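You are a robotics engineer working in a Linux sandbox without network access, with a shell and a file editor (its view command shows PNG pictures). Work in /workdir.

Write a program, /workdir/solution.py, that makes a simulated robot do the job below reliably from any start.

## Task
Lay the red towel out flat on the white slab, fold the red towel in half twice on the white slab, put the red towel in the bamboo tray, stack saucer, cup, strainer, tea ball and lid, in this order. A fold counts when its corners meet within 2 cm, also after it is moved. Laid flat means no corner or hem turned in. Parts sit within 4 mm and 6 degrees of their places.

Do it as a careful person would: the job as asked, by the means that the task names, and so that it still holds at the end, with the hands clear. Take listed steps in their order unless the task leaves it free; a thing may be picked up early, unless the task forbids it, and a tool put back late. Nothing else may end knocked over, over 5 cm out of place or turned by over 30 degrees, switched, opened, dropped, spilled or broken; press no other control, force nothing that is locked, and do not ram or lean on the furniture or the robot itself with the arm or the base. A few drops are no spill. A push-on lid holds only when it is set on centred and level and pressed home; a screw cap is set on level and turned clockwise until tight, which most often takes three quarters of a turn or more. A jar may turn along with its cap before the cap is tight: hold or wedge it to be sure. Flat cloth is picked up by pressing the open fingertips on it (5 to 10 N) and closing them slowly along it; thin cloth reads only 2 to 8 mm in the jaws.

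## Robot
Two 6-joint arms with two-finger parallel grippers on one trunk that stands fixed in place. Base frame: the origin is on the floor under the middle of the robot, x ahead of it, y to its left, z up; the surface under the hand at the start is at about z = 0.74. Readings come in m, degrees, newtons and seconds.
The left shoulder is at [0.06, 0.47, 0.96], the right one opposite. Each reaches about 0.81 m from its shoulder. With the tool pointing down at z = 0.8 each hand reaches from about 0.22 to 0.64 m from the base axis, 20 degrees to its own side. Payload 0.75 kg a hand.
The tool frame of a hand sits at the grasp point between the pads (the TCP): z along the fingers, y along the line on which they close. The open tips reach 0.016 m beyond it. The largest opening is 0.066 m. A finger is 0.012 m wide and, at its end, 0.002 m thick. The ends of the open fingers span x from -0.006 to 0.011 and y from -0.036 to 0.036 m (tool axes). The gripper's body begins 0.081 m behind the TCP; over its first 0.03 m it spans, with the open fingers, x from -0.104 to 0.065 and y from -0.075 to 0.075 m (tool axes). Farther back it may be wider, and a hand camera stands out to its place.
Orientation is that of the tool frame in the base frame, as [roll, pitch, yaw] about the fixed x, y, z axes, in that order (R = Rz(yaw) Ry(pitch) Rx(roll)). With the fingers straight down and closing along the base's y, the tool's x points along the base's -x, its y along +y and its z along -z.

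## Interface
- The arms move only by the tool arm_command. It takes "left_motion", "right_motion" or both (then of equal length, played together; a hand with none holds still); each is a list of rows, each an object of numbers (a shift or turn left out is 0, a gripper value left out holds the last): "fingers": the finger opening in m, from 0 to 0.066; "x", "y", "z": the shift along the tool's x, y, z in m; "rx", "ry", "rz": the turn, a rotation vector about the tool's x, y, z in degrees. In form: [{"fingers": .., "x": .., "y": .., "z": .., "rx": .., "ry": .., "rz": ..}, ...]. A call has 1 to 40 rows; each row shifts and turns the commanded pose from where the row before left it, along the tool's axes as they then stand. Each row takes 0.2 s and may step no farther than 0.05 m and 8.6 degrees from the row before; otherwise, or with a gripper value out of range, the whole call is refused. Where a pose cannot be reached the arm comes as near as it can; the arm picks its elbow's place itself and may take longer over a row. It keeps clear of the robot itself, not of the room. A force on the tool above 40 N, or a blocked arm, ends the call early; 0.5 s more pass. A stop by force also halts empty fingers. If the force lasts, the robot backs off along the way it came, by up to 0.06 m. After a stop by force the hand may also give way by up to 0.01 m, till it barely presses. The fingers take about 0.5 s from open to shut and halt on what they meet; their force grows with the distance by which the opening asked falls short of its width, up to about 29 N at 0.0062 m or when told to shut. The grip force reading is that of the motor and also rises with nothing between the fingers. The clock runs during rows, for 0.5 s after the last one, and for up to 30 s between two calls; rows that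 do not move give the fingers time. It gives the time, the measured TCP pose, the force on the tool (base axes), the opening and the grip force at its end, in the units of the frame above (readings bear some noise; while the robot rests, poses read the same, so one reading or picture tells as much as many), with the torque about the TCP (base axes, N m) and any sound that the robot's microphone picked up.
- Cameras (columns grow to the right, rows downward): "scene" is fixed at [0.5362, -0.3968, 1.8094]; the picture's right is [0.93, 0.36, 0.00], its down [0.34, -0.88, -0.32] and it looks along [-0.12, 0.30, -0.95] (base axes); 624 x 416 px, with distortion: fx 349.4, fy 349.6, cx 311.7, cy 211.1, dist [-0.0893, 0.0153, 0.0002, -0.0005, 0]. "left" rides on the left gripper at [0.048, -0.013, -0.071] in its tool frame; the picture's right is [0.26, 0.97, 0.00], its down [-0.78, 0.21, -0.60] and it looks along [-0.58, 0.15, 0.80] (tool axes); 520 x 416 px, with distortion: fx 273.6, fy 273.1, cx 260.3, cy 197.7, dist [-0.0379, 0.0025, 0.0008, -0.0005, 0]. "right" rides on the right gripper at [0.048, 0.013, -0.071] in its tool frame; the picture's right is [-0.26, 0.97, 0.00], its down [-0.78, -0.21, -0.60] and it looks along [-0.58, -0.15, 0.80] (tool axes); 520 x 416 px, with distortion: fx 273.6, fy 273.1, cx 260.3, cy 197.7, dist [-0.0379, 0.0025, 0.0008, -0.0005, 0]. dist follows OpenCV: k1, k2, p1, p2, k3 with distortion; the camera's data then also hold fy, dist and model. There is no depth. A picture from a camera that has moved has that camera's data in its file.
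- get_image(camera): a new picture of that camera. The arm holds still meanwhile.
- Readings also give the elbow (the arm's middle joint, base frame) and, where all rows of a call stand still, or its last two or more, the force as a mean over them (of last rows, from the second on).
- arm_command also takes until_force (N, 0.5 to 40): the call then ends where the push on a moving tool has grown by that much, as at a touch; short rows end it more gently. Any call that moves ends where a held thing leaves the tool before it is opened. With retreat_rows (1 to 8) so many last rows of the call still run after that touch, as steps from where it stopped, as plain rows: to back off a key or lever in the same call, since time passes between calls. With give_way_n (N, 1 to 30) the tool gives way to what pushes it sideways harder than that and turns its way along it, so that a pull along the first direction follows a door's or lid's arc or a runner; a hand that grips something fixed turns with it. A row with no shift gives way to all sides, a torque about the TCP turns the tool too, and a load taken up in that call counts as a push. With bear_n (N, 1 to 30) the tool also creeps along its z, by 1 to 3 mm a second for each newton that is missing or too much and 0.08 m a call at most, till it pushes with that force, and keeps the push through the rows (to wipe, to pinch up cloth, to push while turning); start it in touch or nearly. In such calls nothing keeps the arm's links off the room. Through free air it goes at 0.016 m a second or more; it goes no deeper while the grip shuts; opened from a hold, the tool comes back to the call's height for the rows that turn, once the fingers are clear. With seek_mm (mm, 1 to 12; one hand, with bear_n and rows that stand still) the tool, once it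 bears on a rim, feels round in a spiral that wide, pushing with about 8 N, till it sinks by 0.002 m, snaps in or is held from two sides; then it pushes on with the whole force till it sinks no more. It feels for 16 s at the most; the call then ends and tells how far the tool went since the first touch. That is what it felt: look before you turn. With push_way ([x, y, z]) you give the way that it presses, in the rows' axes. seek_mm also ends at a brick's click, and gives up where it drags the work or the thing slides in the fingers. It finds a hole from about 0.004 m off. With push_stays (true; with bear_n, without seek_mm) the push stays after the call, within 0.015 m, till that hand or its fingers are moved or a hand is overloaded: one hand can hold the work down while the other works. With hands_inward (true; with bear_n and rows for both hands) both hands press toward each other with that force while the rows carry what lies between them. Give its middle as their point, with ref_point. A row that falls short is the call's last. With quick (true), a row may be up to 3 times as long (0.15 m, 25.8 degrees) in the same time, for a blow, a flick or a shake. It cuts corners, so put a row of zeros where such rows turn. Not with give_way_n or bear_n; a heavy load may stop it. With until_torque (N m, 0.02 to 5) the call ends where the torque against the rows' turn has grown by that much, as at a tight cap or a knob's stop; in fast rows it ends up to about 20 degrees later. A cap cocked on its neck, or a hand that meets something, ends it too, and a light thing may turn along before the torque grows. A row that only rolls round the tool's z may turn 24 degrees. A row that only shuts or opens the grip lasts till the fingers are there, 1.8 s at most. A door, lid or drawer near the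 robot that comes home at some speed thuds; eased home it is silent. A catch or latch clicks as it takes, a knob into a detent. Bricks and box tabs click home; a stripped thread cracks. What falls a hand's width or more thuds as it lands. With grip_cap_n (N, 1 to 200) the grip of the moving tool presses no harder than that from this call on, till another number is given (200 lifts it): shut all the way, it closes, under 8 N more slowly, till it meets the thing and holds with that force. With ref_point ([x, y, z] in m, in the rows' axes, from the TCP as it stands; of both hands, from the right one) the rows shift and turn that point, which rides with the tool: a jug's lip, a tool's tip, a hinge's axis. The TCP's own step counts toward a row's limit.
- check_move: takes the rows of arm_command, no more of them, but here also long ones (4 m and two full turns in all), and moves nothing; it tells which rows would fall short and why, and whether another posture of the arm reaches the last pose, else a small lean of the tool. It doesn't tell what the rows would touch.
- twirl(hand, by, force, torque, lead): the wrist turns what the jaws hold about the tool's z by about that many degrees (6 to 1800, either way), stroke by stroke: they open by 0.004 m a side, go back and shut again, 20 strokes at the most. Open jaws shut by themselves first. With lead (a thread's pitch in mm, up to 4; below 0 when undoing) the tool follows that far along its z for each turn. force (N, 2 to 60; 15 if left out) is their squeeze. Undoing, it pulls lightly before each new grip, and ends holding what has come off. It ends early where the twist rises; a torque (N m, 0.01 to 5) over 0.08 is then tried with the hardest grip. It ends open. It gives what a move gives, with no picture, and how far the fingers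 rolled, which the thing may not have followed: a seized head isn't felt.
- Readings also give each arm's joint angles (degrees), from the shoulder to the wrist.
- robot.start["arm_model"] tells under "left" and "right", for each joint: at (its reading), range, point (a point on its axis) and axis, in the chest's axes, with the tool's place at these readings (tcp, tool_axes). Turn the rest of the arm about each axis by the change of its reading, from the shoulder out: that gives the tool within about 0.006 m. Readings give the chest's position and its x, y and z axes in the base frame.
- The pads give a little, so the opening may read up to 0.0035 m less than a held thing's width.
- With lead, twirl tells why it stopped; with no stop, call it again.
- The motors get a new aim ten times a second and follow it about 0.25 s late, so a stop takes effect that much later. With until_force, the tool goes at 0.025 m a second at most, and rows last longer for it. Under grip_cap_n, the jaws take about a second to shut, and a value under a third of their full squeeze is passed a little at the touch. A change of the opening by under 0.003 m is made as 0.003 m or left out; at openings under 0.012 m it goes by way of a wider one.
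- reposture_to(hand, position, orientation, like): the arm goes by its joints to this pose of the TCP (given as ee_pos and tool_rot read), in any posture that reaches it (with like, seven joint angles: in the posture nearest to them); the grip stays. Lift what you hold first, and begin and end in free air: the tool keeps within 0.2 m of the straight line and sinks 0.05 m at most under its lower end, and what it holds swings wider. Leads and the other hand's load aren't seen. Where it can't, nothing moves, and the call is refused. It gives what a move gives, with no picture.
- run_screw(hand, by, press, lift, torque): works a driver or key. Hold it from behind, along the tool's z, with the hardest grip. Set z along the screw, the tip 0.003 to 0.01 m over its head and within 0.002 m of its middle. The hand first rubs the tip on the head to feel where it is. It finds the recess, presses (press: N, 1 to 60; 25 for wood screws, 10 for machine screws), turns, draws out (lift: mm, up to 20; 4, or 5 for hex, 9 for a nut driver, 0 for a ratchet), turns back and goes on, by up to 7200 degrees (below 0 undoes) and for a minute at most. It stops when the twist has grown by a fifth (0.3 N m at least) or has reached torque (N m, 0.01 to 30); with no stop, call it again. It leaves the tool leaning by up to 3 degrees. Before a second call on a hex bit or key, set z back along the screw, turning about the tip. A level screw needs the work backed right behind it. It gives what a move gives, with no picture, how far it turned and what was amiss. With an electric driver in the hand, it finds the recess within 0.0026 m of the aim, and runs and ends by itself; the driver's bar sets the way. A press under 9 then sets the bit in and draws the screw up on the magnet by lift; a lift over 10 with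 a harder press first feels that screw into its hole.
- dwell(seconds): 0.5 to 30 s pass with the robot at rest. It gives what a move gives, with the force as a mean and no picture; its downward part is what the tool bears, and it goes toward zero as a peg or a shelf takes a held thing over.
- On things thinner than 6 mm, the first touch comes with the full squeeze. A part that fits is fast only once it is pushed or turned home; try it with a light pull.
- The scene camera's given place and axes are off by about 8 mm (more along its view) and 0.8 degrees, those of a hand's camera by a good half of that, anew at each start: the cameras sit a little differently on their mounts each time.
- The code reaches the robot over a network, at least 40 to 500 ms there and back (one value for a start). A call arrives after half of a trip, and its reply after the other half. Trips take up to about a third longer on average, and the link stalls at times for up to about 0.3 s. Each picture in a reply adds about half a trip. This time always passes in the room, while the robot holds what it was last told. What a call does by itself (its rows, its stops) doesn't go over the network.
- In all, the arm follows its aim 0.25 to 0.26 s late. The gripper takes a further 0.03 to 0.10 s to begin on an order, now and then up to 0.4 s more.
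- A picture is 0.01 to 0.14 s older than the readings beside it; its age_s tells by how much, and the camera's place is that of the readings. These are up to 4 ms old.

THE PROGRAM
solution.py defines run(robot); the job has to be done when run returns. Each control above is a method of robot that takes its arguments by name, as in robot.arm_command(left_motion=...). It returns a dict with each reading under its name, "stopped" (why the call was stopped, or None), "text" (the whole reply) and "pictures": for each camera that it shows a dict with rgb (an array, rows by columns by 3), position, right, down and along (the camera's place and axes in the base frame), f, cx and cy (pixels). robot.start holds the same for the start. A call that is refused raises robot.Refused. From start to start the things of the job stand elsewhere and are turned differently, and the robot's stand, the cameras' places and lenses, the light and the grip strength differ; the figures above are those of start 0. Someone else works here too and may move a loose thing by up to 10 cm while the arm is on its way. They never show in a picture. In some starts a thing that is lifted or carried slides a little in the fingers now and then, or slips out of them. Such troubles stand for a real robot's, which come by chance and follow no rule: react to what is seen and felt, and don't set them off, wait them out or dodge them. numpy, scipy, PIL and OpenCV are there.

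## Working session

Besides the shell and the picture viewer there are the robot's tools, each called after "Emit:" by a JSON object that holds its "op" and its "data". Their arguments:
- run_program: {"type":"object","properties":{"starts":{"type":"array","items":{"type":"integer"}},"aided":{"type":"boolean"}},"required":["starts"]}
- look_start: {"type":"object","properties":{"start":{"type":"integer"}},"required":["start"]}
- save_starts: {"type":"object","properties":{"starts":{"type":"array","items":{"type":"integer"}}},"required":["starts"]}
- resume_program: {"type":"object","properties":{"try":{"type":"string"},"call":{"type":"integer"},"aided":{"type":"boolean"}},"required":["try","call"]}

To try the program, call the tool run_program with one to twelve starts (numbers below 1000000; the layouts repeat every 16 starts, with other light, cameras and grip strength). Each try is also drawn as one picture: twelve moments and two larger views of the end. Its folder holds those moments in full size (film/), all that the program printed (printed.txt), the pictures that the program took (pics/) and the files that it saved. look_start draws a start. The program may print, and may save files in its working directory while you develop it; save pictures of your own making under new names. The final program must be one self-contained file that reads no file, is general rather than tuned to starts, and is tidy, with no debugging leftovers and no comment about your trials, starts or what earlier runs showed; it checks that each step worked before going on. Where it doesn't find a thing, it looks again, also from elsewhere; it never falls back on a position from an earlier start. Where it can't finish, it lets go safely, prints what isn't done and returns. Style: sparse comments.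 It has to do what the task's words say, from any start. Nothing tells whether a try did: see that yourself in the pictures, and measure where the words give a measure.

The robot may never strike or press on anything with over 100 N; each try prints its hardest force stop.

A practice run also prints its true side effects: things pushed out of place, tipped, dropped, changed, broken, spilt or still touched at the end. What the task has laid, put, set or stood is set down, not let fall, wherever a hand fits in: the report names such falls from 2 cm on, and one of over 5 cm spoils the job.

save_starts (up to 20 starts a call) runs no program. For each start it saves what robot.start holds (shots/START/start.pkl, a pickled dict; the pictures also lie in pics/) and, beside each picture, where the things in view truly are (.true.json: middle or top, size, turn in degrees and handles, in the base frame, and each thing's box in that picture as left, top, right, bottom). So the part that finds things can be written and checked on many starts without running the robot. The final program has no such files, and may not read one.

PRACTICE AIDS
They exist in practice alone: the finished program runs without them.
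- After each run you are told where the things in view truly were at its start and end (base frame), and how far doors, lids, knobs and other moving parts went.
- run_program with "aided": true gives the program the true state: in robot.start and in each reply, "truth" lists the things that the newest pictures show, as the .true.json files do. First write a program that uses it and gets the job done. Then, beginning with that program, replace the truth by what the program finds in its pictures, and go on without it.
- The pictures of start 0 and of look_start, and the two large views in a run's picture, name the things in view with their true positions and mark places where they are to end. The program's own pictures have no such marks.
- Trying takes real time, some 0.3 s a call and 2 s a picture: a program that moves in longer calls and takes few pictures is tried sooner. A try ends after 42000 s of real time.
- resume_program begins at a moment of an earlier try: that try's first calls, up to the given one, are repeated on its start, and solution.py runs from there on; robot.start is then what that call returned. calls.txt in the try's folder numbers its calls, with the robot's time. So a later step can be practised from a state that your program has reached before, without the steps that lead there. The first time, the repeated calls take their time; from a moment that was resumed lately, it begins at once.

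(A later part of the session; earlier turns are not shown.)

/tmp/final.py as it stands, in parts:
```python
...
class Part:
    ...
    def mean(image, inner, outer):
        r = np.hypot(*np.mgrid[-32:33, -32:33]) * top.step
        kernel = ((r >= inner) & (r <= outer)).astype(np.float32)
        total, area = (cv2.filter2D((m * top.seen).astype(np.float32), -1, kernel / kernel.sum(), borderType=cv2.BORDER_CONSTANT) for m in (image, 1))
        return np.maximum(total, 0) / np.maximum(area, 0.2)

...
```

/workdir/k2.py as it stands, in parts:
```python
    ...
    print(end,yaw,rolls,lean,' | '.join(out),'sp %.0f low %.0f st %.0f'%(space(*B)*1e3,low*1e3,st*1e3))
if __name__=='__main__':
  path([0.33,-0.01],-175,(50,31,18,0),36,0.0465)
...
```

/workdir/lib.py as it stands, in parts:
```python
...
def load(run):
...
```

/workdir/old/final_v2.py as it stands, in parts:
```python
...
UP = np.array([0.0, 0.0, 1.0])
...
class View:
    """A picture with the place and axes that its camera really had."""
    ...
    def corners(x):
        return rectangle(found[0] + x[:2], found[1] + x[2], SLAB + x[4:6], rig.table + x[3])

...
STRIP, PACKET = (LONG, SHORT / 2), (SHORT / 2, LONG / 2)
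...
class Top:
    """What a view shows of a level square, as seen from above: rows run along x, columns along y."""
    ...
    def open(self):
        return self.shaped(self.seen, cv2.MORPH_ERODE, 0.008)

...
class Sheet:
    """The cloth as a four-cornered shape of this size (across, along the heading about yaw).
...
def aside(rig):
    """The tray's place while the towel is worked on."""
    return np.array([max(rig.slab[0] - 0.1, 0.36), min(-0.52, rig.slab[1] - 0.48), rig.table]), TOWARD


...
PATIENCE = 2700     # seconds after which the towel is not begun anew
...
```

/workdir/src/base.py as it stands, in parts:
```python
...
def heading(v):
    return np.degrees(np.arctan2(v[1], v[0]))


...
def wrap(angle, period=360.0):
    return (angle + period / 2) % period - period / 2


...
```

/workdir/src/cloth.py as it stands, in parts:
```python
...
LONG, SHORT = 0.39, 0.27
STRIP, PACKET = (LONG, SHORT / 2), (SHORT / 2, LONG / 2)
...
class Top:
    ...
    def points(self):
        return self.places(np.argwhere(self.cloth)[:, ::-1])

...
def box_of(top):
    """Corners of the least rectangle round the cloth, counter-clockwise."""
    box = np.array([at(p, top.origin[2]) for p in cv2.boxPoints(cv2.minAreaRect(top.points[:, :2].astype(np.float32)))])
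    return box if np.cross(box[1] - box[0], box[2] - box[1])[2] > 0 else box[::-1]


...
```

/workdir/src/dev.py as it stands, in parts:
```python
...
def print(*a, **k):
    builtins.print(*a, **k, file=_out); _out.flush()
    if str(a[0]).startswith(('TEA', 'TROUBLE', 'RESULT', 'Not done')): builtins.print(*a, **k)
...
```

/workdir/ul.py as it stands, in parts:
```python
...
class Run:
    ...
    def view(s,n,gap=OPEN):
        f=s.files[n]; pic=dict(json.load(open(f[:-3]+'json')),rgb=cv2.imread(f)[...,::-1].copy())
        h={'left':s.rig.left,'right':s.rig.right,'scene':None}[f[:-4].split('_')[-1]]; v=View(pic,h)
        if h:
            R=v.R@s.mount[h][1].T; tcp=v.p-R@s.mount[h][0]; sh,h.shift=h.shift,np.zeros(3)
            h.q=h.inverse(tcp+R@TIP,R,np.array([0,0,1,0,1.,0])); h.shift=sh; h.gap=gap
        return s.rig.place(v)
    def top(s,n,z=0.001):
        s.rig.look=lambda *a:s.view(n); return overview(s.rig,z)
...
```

View /workdir/v/m.png

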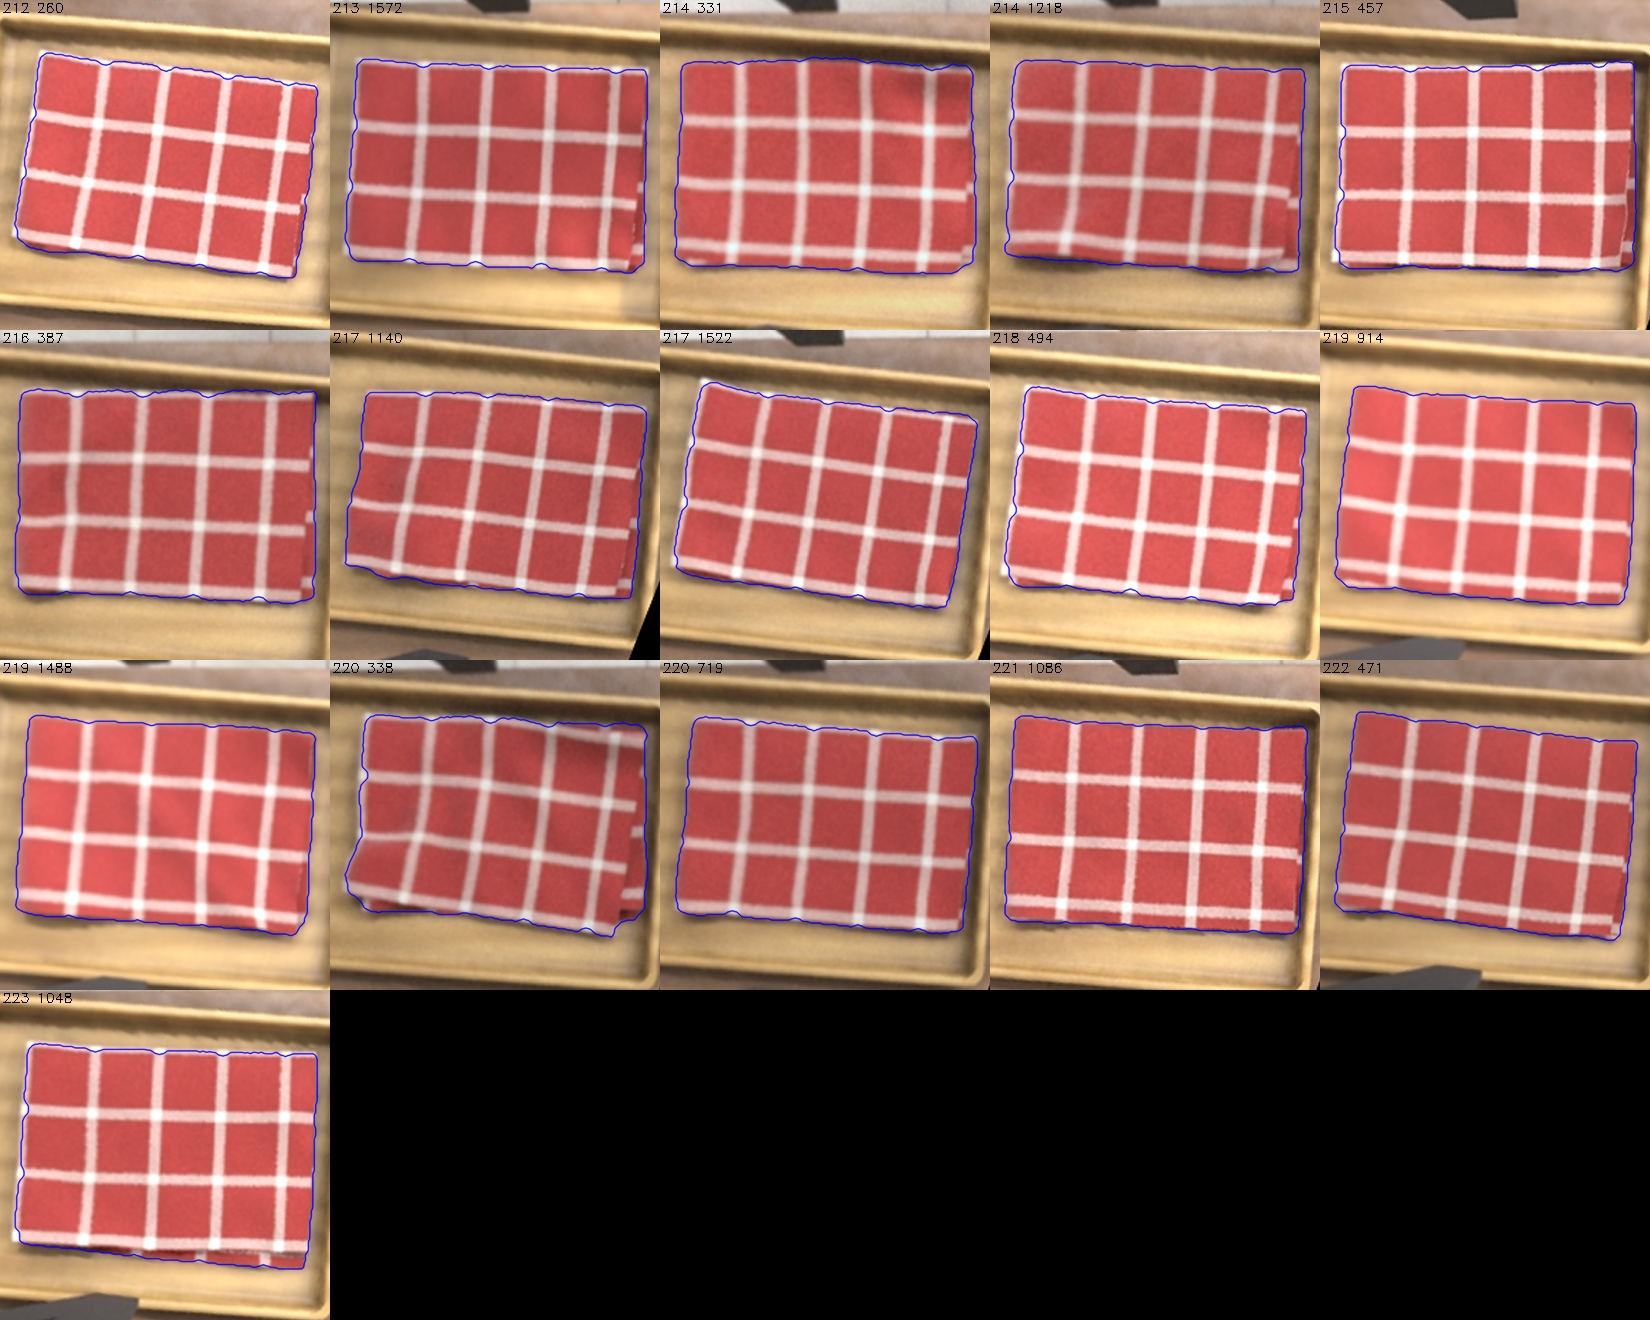

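```bash
cd /workdir && for f in runs/18[78]*/mine.txt; do echo $f; grep -E "^ *(freed|evened|pressed|patted|entry|RESULT)" $f | cut -c1-150; done
```

```text
runs/187_start123/mine.txt
evened t=524 pairs 17 4 cross 8 11 all 17 [[-176, 56, 11], [-165, 63, 1], [-175, 59, 2], [-178, 60, 4]] hands [-564, -342, 283] [25, 3, 81] 0.066 0.04
pressed t=535 pairs 14 5 cross 5 10 all 14 [[0, 0, 6], [11, 8, 1], [2, 3, 3], [-3, 4, 4]] hands [-382, -399, 288] [15, -15, 5] 0.066 0.0192
patted t=537 pairs 15 4 cross 7 11 all 15 [[2, 1, 9], [13, 7, 1], [3, 3, 2], [0, 4, 3]] hands [-382, -399, 288] [14, -14, 62] 0.066 0.0197
entry t=559 pairs 15 5 cross 7 11 all 15 [[-170, 47, 9], [-159, 54, 1], [-169, 49, 2], [-173, 50, 4]] hands [-800, -207, 288] [-2, 1, 53] 0.066 0.0037
pressed t=576 pairs 7 3 cross 4 5 all 8 [[1, 0, 9], [6, 4, 6], [1, 3, 7], [-2, 2, 8]] hands [-890, -254, 288] [13, -12, 10] 0.066 0.0197
patted t=578 pairs 10 4 cross 7 4 all 10 [[1, -1, 16], [5, 3, 8], [1, 2, 9], [-3, 0, 10]] hands [-890, -254, 288] [13, -13, 70] 0.066 0.0196
runs/188_start128/mine.txt
freed t=498 pairs 7 13 cross 4 10 all 16 [[-176, 68, 3], [-170, 65, 2], [-160, 68, 1], [-173, 67, 5]] hands [20, -57, 68] [27, 45, 74] 0.0499 0.0506
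evened t=531 pairs 5 8 cross 8 9 all 14 [[-179, 65, 4], [-174, 64, 3], [-165, 65, 1], [-171, 65, 6]] hands [-565, -338, 288] [27, 0, 77] 0.0659 0.0502
pressed t=543 pairs 6 9 cross 7 9 all 14 [[-4, 1, 6], [1, 0, 2], [9, 2, 1], [2, 0, 7]] hands [-378, -412, 295] [14, -13, 5] 0.0659 0.0198
patted t=546 pairs 6 9 cross 7 9 all 14 [[-1, 1, 5], [4, -1, 3], [13, 2, 1], [6, 0, 6]] hands [-378, -412, 295] [15, -13, 57] 0.0659 0.0203
entry t=567 pairs 5 9 cross 8 10 all 15 [[-175, 61, 5], [-170, 59, 4], [-161, 62, 1], [-168, 59, 7]] hands [-804, -166, 295] [-4, -2, 48] 0.0659 0.004
RESULT t=604 pairs 2 8 cross 6 7 all 9 [[-108, 62, 13], [-107, 62, 11], [-101, 62, 7], [-103, 60, 14]]
runs/188_start129/mine.txt
freed t=592 pairs 23 5 cross 9 15 all 23 [[-163, 101, 13], [-144, 101, 1], [-159, 98, 3], [-161, 102, 4]] hands [12, -52, 66] [33, 53, 73] 0.05 0.05
evened t=625 pairs 19 3 cross 9 15 all 19 [[-159, 85, 13], [-145, 88, 1], [-159, 83, 3], [-161, 86, 4]] hands [-569, -342, 286] [29, 1, 77] 0.0659 0.0
pressed t=637 pairs 16 4 cross 3 16 all 16 [[1, 1, 7], [15, 6, 1], [0, 0, 3], [0, 3, 5]] hands [-361, -457, 293] [14, -12, 7] 0.0659 0.0194
patted t=639 pairs 18 3 cross 7 15 all 18 [[2, 0, 11], [17, 4, 1], [3, -2, 3], [3, 1, 4]] hands [-361, -457, 293] [16, -16, 57] 0.0659 0.0198
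entry t=662 pairs 18 3 cross 7 16 all 18 [[-147, 80, 11], [-132, 84, 1], [-146, 78, 3], [-148, 81, 4]] hands [-798, -188, 293] [-2, -2, 49] 0.0659 0.0
RESULT t=700 pairs 11 2 cross 7 7 all 11 [[-89, 80, 17], [-84, 80, 7], [-90, 78, 9], [-91, 80, 10]]
runs/188_start130/mine.txt
RESULT t=1067 pairs 378 370 cross 9 10 all 378 [[-148, 173, 1], [196, 331, 1], [194, 331, 11], [-142, 175, 7]]
runs/188_start131/mine.txt
RESULT t=928 pairs 392 389 cross 4 3 all 392 [[-33, 566, 1], [10, 176, 1], [9, 176, 4], [-31, 563, 2]]
runs/188_start132/mine.txt
freed t=697 pairs 16 16 cross 5 15 all 21 [[-163, 62, 2], [-177, 56, 7], [-168, 67, 12], [-158, 63, 1]] hands [21, -57, 64] [30, 48, 73] 0.05 0.0502
evened t=730 pairs 16 13 cross 5 17 all 21 [[-169, 53, 2], [-182, 46, 10], [-168, 55, 13], [-164, 54, 1]] hands [-567, -338, 283] [27, 0, 79] 0.0659 0
pressed t=742 pairs 13 7 cross 5 15 all 18 [[6, 5, 2], [-5, -1, 4], [6, 8, 6], [11, 7, 1]] hands [-402, -371, 293] [15, -13, 6] 0.0659 0.0197
patted t=745 pairs 16 12 cross 5 17 all 21 [[8, 6, 2], [-4, -1, 10], [10, 8, 12], [13, 6, 1]] hands [-402, -371, 293] [16, -11, 57] 0.0659 0.0197
entry t=768 pairs 16 13 cross 5 17 all 20 [[-164, 52, 2], [-176, 45, 10], [-163, 55, 13], [-159, 54, 1]] hands [-806, -178, 293] [-3, 0, 50] 0.0659 0.
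RESULT t=807 pairs 11 13 cross 2 12 all 13 [[-109, 45, 9], [-116, 39, 14], [-107, 45, 20], [-108, 45, 7]]
runs/188_start133/mine.txt
freed t=870 pairs 10 9 cross 66 81 all 81 [[-206, 5, 1], [-201, -4, 3], [-166, 70, 1], [-172, 62, 1]] hands [21, -54, 71] [26, 44, 76] 0.0502 0.0505
RESULT t=903 pairs 10 9 cross 66 81 all 81 [[-13, 373, 1], [-23, 371, 3], [37, 316, 1], [31, 324, 1]]
runs/188_start134/mine.txt
freed t=834 pairs 6 17 cross 7 15 all 17 [[-171, 71, 6], [-171, 65, 4], [-157, 70, 3], [-170, 71, 13]] hands [20, -54, 69] [30, 46, 72] 0.0504 0.05
evened t=866 pairs 5 15 cross 8 15 all 15 [[-172, 66, 6], [-172, 61, 5], [-158, 66, 3], [-169, 66, 13]] hands [-564, -337, 287] [27, 4, 77] 0.0659 0.0
pressed t=878 pairs 3 12 cross 4 15 all 15 [[-4, 4, 3], [-3, 0, 2], [11, 5, 1], [0, 5, 4]] hands [-374, -420, 294] [15, -12, 6] 0.0659 0.0198
patted t=880 pairs 5 13 cross 10 14 all 14 [[-1, 4, 3], [-1, -1, 2], [12, 4, 3], [3, 4, 12]] hands [-374, -420, 294] [16, -11, 60] 0.0659 0.0202
entry t=904 pairs 4 13 cross 9 14 all 14 [[-173, 48, 4], [-172, 44, 3], [-160, 49, 3], [-169, 49, 12]] hands [-800, -239, 294] [-2, -3, 49] 0.0659 0.0
RESULT t=942 pairs 5 10 cross 7 9 all 10 [[-101, 67, 11], [-104, 63, 10], [-95, 64, 9], [-99, 66, 18]]
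runs/188_start135/mine.txt
freed t=455 pairs 23 12 cross 82 84 all 96 [[-176, 62, 1], [-154, 69, 3], [-192, -4, 17], [-197, -15, 15]] hands [22, -56, 70] [26, 49, 76] 0.05 0.05
freed t=922 pairs 18 10 cross 12 29 all 29 [[-161, 68, 1], [-157, 86, 5], [-180, 67, 7], [-172, 65, 1]] hands [22, -62, 66] [27, 45, 76] 0.0504 0.0504
RESULT t=956 pairs 18 10 cross 12 29 all 29 [[111, 326, 1], [126, 316, 5], [117, 344, 7], [112, 338, 1]]
runs/188_start136/mine.txt
freed t=473 pairs 17 5 cross 6 11 all 17 [[-181, 54, 8], [-165, 59, 1], [-176, 56, 2], [-180, 54, 2]] hands [24, -56, 75] [27, 48, 75] 0.0505 0.0505
evened t=506 pairs 9 5 cross 11 11 all 15 [[-173, 60, 8], [-168, 61, 1], [-178, 58, 3], [-179, 53, 4]] hands [-592, -350, 287] [24, 2, 81] 0.0661 0.05
pressed t=518 pairs 5 4 cross 10 10 all 13 [[0, 3, 4], [3, 4, 1], [-6, 0, 2], [-8, -3, 3]] hands [-440, -384, 294] [15, -14, 4] 0.0661 0.0197
patted t=521 pairs 9 4 cross 10 10 all 13 [[2, 2, 9], [7, 2, 1], [-2, -1, 3], [-5, -4, 4]] hands [-440, -384, 294] [18, -14, 59] 0.0661 0.0194
entry t=542 pairs 9 4 cross 10 11 all 14 [[-178, 41, 9], [-173, 42, 1], [-183, 37, 3], [-184, 34, 4]] hands [-833, -240, 294] [-4, 0, 52] 0.0661 0.003
RESULT t=579 pairs 10 7 cross 8 5 all 11 [[-113, 55, 15], [-109, 59, 7], [-113, 57, 9], [-116, 51, 9]]
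runs/188_start137/mine.txt
freed t=706 pairs 14 8 cross 13 15 all 20 [[-177, 50, 10], [-165, 48, 3], [-179, 41, 2], [-185, 46, 1]] hands [24, -58, 66] [26, 44, 75] 0.0495 0.0505
evened t=739 pairs 8 6 cross 16 11 all 16 [[-173, 54, 9], [-174, 48, 3], [-184, 44, 2], [-187, 49, 1]] hands [-564, -340, 286] [25, 1, 81] 0.0655 0.05
pressed t=751 pairs 8 7 cross 17 12 all 17 [[12, 12, 7], [10, 7, 1], [0, 2, 2], [-4, 8, 2]] hands [-380, -379, 293] [16, -12, 5] 0.0655 0.019
patted t=754 pairs 9 6 cross 17 11 all 17 [[15, 10, 9], [15, 4, 2], [4, 0, 2], [1, 5, 1]] hands [-380, -379, 293] [17, -13, 59] 0.0655 0.02
entry t=780 pairs 9 6 cross 17 11 all 17 [[-156, 61, 9], [-158, 55, 2], [-168, 51, 2], [-171, 56, 1]] hands [-804, -180, 294] [-2, -2, 50] 0.0655 0.00
RESULT t=819 pairs 10 5 cross 12 4 all 12 [[-90, 55, 15], [-94, 51, 7], [-98, 50, 8], [-100, 54, 9]]
runs/188_start138/mine.txt
RESULT t=920 pairs 25 3 cross 11 24 all 25 [[107, 219, 1], [100, 230, 23], [112, 232, 2], [111, 229, 1]]
runs/188_start139/mine.txt
RESULT t=822 pairs 355 357 cross 2 7 all 358 [[-37, 338, 1], [-195, 20, 1], [-196, 17, 7], [-36, 336, 2]]
```

```bash
cd /workdir
cat > w1.py <<'E'
from ul import *
from multiprocessing import Pool
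A={'189s200':2224,'189s208':670,'189s209':1512,'189s207':432,'189s210':536,'189s203':655,'189s201':669,'189s206':1184,
'191s212':260,'191s213':1572,'191s214':1218,'191s215':457,'191s216':387,'191s217':1522,'191s218':494,'191s219':1488,'191s220':719,'191s221':1086,'191s222':471}
def one(k):
    r=Run(k); ns=[n for n in sorted(r.files) if n>=A[k]][:5]; out=[]
    for n in ns:
        v=r.view(n); v.hand=v.hand and v.hand.name; out.append(v.__dict__)
    return k,dict(views=out,c=aside(r.rig)[0],table=r.rig.table)
with Pool(2) as P: D=dict(P.map(one,A))
pickle.dump(D,open('stowed.pkl','wb'))
E
cat > w2.py <<'E'
from ul import *
D=pickle.load(open('stowed.pkl','rb'))
def V(d):
    v=View.__new__(View); v.__dict__=d; return v
if __name__=='__main__':
  ims=[]
  for k,d in D.items():
    vs=[V(x) for x in d['views']]
    s=Sheet(Top(vs[0],d['c']+0.012*UP,0.2,0.001),PACKET,-95); c=s.corners[1]
    print(k,[(v.hand,((v.p-c)*1000).round().tolist()) for v in vs[:3]])
    row=[]
    for v in (vs[0],vs[2]):
        t=Top(v,c+[-0.02,-0.02,0],0.04,0.0004); im=np.clip(t.rgb*230,0,255).astype(np.uint8)[...,::-1].copy(); cv2.putText(im,k,(2,12),0,0.45,(0,0,0),1); row.append(im)
    ims.append(np.hstack(row))
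  while len(ims)%4: ims.append(0*ims[0])
  cv2.imwrite('v/m.png',np.vstack([np.hstack(ims[i:i+4]) for i in range(0,len(ims),4)]))
E
export OMP_NUM_THREADS=1 OPENBLAS_NUM_THREADS=1; time python3 w1.py; python3 w2.py | tail -3
```

```text
191s220 [('right', [-25.0, -41.0, 332.0]), (None, [223.0, 288.0, 1098.0]), ('right', [-197.0, -89.0, 409.0])]
191s221 [('right', [-21.0, -50.0, 331.0]), (None, [78.0, 420.0, 1142.0]), ('right', [-187.0, -99.0, 410.0])]
191s222 [('right', [-24.0, -26.0, 331.0]), (None, [302.0, 477.0, 1065.0]), ('right', [-204.0, -75.0, 410.0])]
real	0m16.504s
user	0m29.957s
sys	0m0.876s
```

View /workdir/v/m.png

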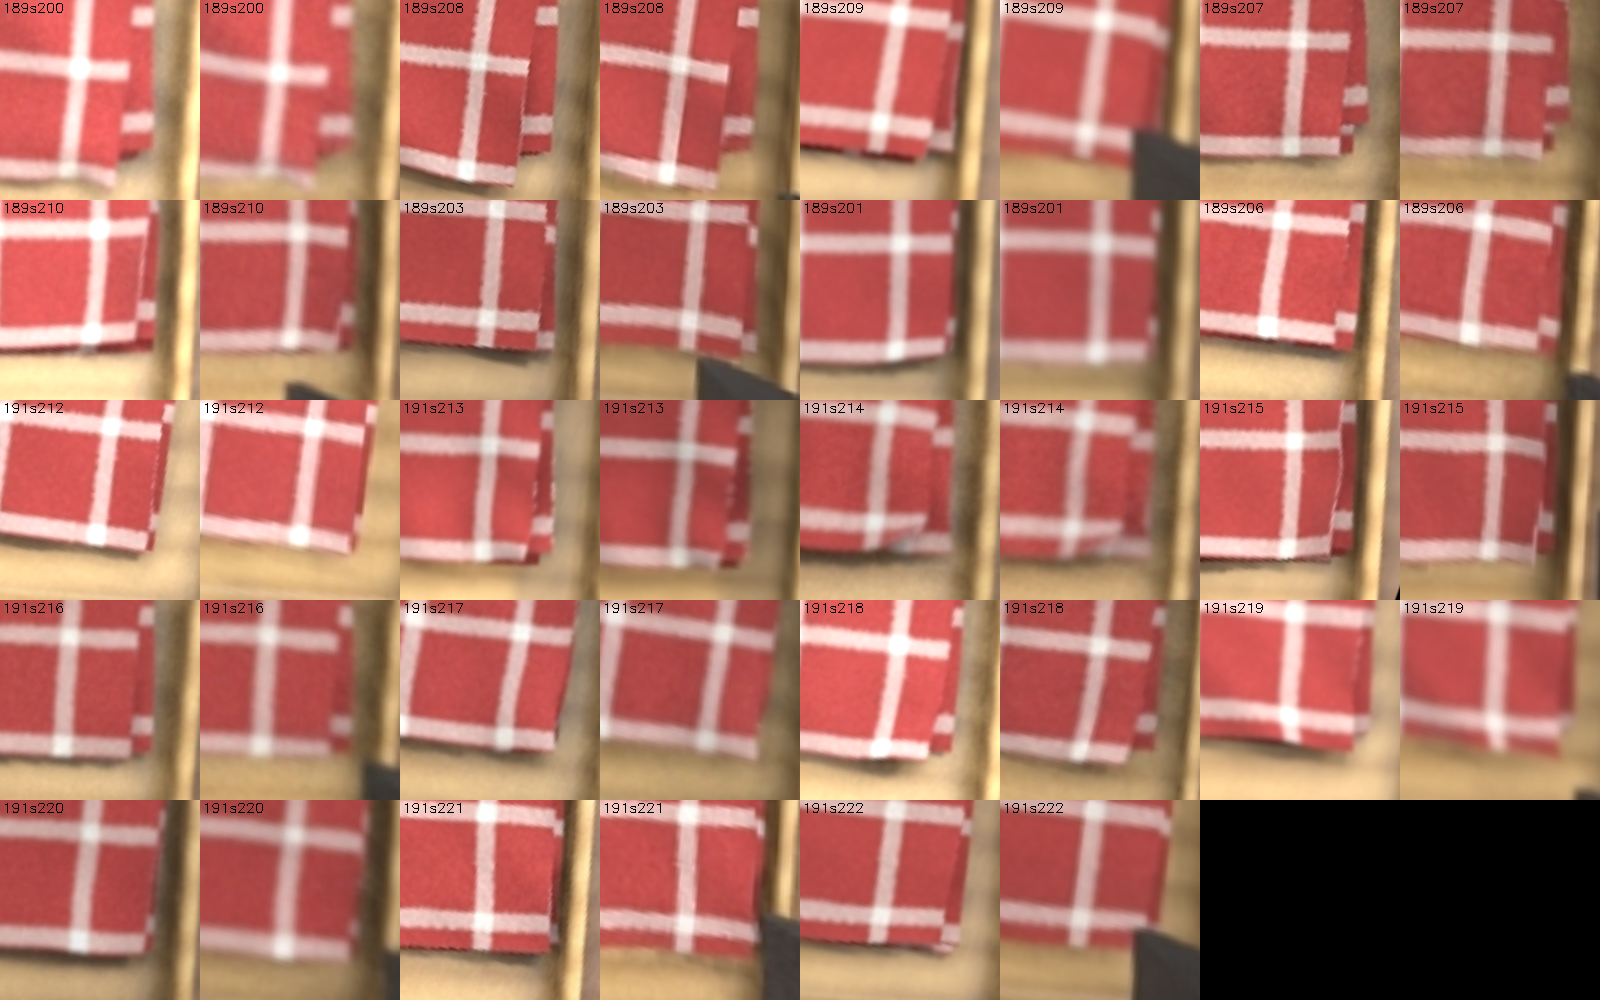

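```bash
cd /workdir && cat > w3.py <<'E'
from ul import *
from multiprocessing import Pool
def one(k):
    r=Run(k); out=[]
    for n,f in sorted(r.files.items()):
        if 'scene' not in f: continue
        try:
            t=r.top(n,0.005); sh=len(t.points)*t.step**2/LONG/SHORT; b=box_of(t); sd=sorted([b[1]-b[0],b[2]-b[1]],key=np.linalg.norm); L=[np.linalg.norm(x) for x in sd]
            if t.points[:,1].mean()<-0.4: o='TRAY\n   '
            elif L[1]>0.36 and L[0]<0.19:
                y=wrap(heading(sd[1])+115,180)-25; s=Sheet(t,STRIP,y); e=(s.excess*1000).round().astype(int)
                o='s' if y<-25 else 'S%d(%d..%d,%d..%d)'%(n,e[0].min(),e[0].max(),e[1].min(),e[1].max())
            elif L[1]<0.26 and n>30:
                s=Sheet(t,PACKET,-112); e=(s.excess*1000).round().astype(int); o='P%d(%d..%d,%d..%d)'%(n,e[0].min(),e[0].max(),e[1].min(),e[1].max())
            else: o='%d'%round(sh*100)
        except Exception as e: o='?'
        out.append(o)
    return k+': '+' '.join(out)
with Pool(2) as P:
    for o in P.imap(one,['191s%d'%s for s in (213,214,217,219,221,223,220,215,218)]): print(o,flush=True)
E
export OMP_NUM_THREADS=1 OPENBLAS_NUM_THREADS=1; time python3 w3.py
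```

```text
191s213: 19 19 P39(-49..-6,-71..27) P44(-48..-6,-70..24) 44 67 66 69 70 76 85 99 98 99 98 101 99 99 101 99 99 82 88 93 101 100 99 101 99 101 90 98 97 97 101 99 100 98 101 99 99 99 99 101 85 90 93 100 101 100 101 S706(-8..1,6..8) s P734(2..18,-4..5) P737(2..18,-5..4) P741(2..18,-7..4) 49 86 99 97 101 99 98 101 98 S962(-8..1,7..8) s P988(1..4,-6..3) P991(1..4,-6..4) P995(1..4,-6..2) 46 93 95 94 96 95 97 96 74 75 73 73 76 77 83 83 85 93 99 97 S1276(-7..-5,8..10) s s s s s P1344(2..4,-6..4) P1347(2..5,-7..4) P1351(2..4,-6..4) 48 82 80 100 S1493(-9..-1,6..10) s s s P1541(-2..6,1..7) P1553(3..9,-4..6) P1558(-17..4,-93..-59) TRAY
    P1585(-71..-56,63..66)
191s214: 19 19 P40(-61..-6,-38..20) P45(-63..-7,-39..21) 41 91 87 94 93 95 96 S275(3..5,6..8) s P301(-2..6,4..8) P312(5..12,8..9) P317(-51..1,-99..7) TRAY
    TRAY
    51 80 80 88 92 94 94 97 93 88 96 95 98 97 98 98 90 94 101 101 99 101 102 S637(3..5,6..10) s s s s s s s s s s s s s s 49 83 82 90 95 98 S949(3..5,4..6) s P976(6..21,3..18) P979(6..21,3..17) P983(6..21,2..18) 48 95 102 100 99 S1116(3..5,6..10) s s s s s P1186(2..5,3..7) P1199(2..5,2..7) P1204(-46..12,-96..7) TRAY
    TRAY
   
191s217: 22 22 P36(-117..23,-69..25) P41(-117..22,-70..24) 41 98 101 S220(3..5,2..8) s s s s s s s s s s s s s s s s s s s s S405(2..5,-3..8) S447(-1..7,2..4) S451(-1..7,2..4) S489(3..6,0..5) S493(3..6,0..5) 52 60 58 61 61 62 61 44 78 79 80 87 92 91 92 92 92 90 94 99 99 99 88 91 100 101 101 89 94 100 100 100 100 100 100 101 100 100 87 92 100 S1019(-1..1,6..10) s s s s s s s P1112(6..10,3..7) P1122(6..12,1..6) P1127(-44..-42,-107..-69) TRAY
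    TRAY
    50 55 55 55 55 S1332(-118..55,-181..6) 94 95 99 102 S1463(1..1,4..8) s P1491(1..4,3..5) P1501(4..6,3..6) P1506(-13..3,-104..-61) TRAY
    P1533(-66..-56,63..65)
191s219: 24 24 P36(-4..34,-73..8) P41(-4..36,-73..9) 51 96 95 98 96 99 98 101 98 99 99 102 99 100 S351(1..5,6..10) s s s s s s s s s s s s s s 44 96 101 100 101 101 76 76 78 86 90 102 99 97 99 100 102 91 95 96 95 102 S834(3..5,6..8) s s s P883(-3..10,5..9) P895(7..14,5..8) P900(-67..-4,-103..-60) TRAY
    TRAY
    52 84 85 90 102 97 95 99 99 S1124(-1..1,6..8) s P1152(2..10,0..16) P1155(2..10,-1..16) P1159(2..10,0..15) S1215(-84..37,-180..-33) 83 86 92 97 96 95 95 96 96 83 84 93 99 100 100 S1421(3..5,4..8) s s P1455(6..9,4..11) P1467(7..9,5..11) P1472(-69..0,-106..-58) TRAY
    P1500(-60..-50,65..66)
191s221: 22 21 P37(-23..14,-82..16) P42(-24..14,-82..16) P68(-11..23,-31..-1) 43 72 74 83 89 98 97 96 S272(-2..3,2..8) s s s s s s s s s s s s s s s 52 81 80 83 97 96 96 97 97 98 98 80 81 88 90 91 101 100 95 100 99 S715(1..4,2..8) s s s s s s s s s s s s s s 46 86 85 93 98 99 101 101 98 S1010(1..3,3..4) s s s P1057(2..9,5..8) P1068(7..9,2..7) P1073(-65..-49,-119..-68) TRAY
    P1098(-57..-52,68..70)
191s223: 22 22 P36(-10..11,-41..8) P41(-10..12,-39..7) P65(0..25,-46..-6) 48 84 96 93 89 99 100 S244(0..1,6..8) s s s s s s s s s s s s s s S390(-1..3,-3..8) S429(-5..3,-5..-1) S433(-5..3,-5..-1) S466(-9..1,-4..4) S470(-9..2,-4..4) 46 67 67 71 77 80 87 90 92 101 102 S718(1..4,8..13) s s s s s s s s s s s s s s S852(3..5,6..8) 90 100 97 96 102 101 S986(-1..2,8..8) s s P1019(5..7,2..9) P1030(6..8,2..14) P1035(5..13,-88..-23) TRAY
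    TRAY
    42 63 57 65 65 65 65 46 79 78 86 99 S1366(-3..1,6..8) s s s s s P1436(8..19,3..6) P1441(8..19,3..6) P1452(8..19,2..7)
191s220: 24 24 P38(-21..7,-88..34) P43(-19..9,-88..34) 48 78 79 80 89 90 93 94 93 95 95 77 83 89 102 102 S276(-1..2,6..8) s P305(-1..11,1..9) P317(3..9,1..7) P322(-70..-24,-103..-23) TRAY
    TRAY
    42 80 82 82 83 82 82 82 82 82 51 79 78 88 90 100 101 100 S640(-1..1,6..6) s s s P689(4..6,1..4) P699(6..10,3..5) P704(-75..-7,-100..-8) TRAY
    P730(-58..-55,70..70)
191s215: 25 25 P37(-37..5,-19..38) P42(-34..5,-17..38) 56 94 96 101 S195(-1..3,3..4) s P224(1..12,4..10) P227(1..12,5..10) P231(1..12,5..10) 52 72 75 92 98 101 S380(-3..1,0..4) s s s P427(2..8,1..7) P439(5..10,2..6) P444(-82..-5,-110..-22) TRAY
    P468(-59..-52,68..70)
191s218: 26 26 P36(2..28,-20..14) P41(3..29,-20..14) 53 86 89 100 102 102 S215(3..5,8..12) s s s s s s s s s s s s s s S354(2..5,0..12) 89 89 98 103 S440(-1..3,4..10) s P465(-6..3,0..8) P475(2..9,1..6) P480(-43..9,-52..7) TRAY
    P507(-137..-77,38..70)
real	0m22.966s
user	0m37.630s
sys	0m4.443s
```

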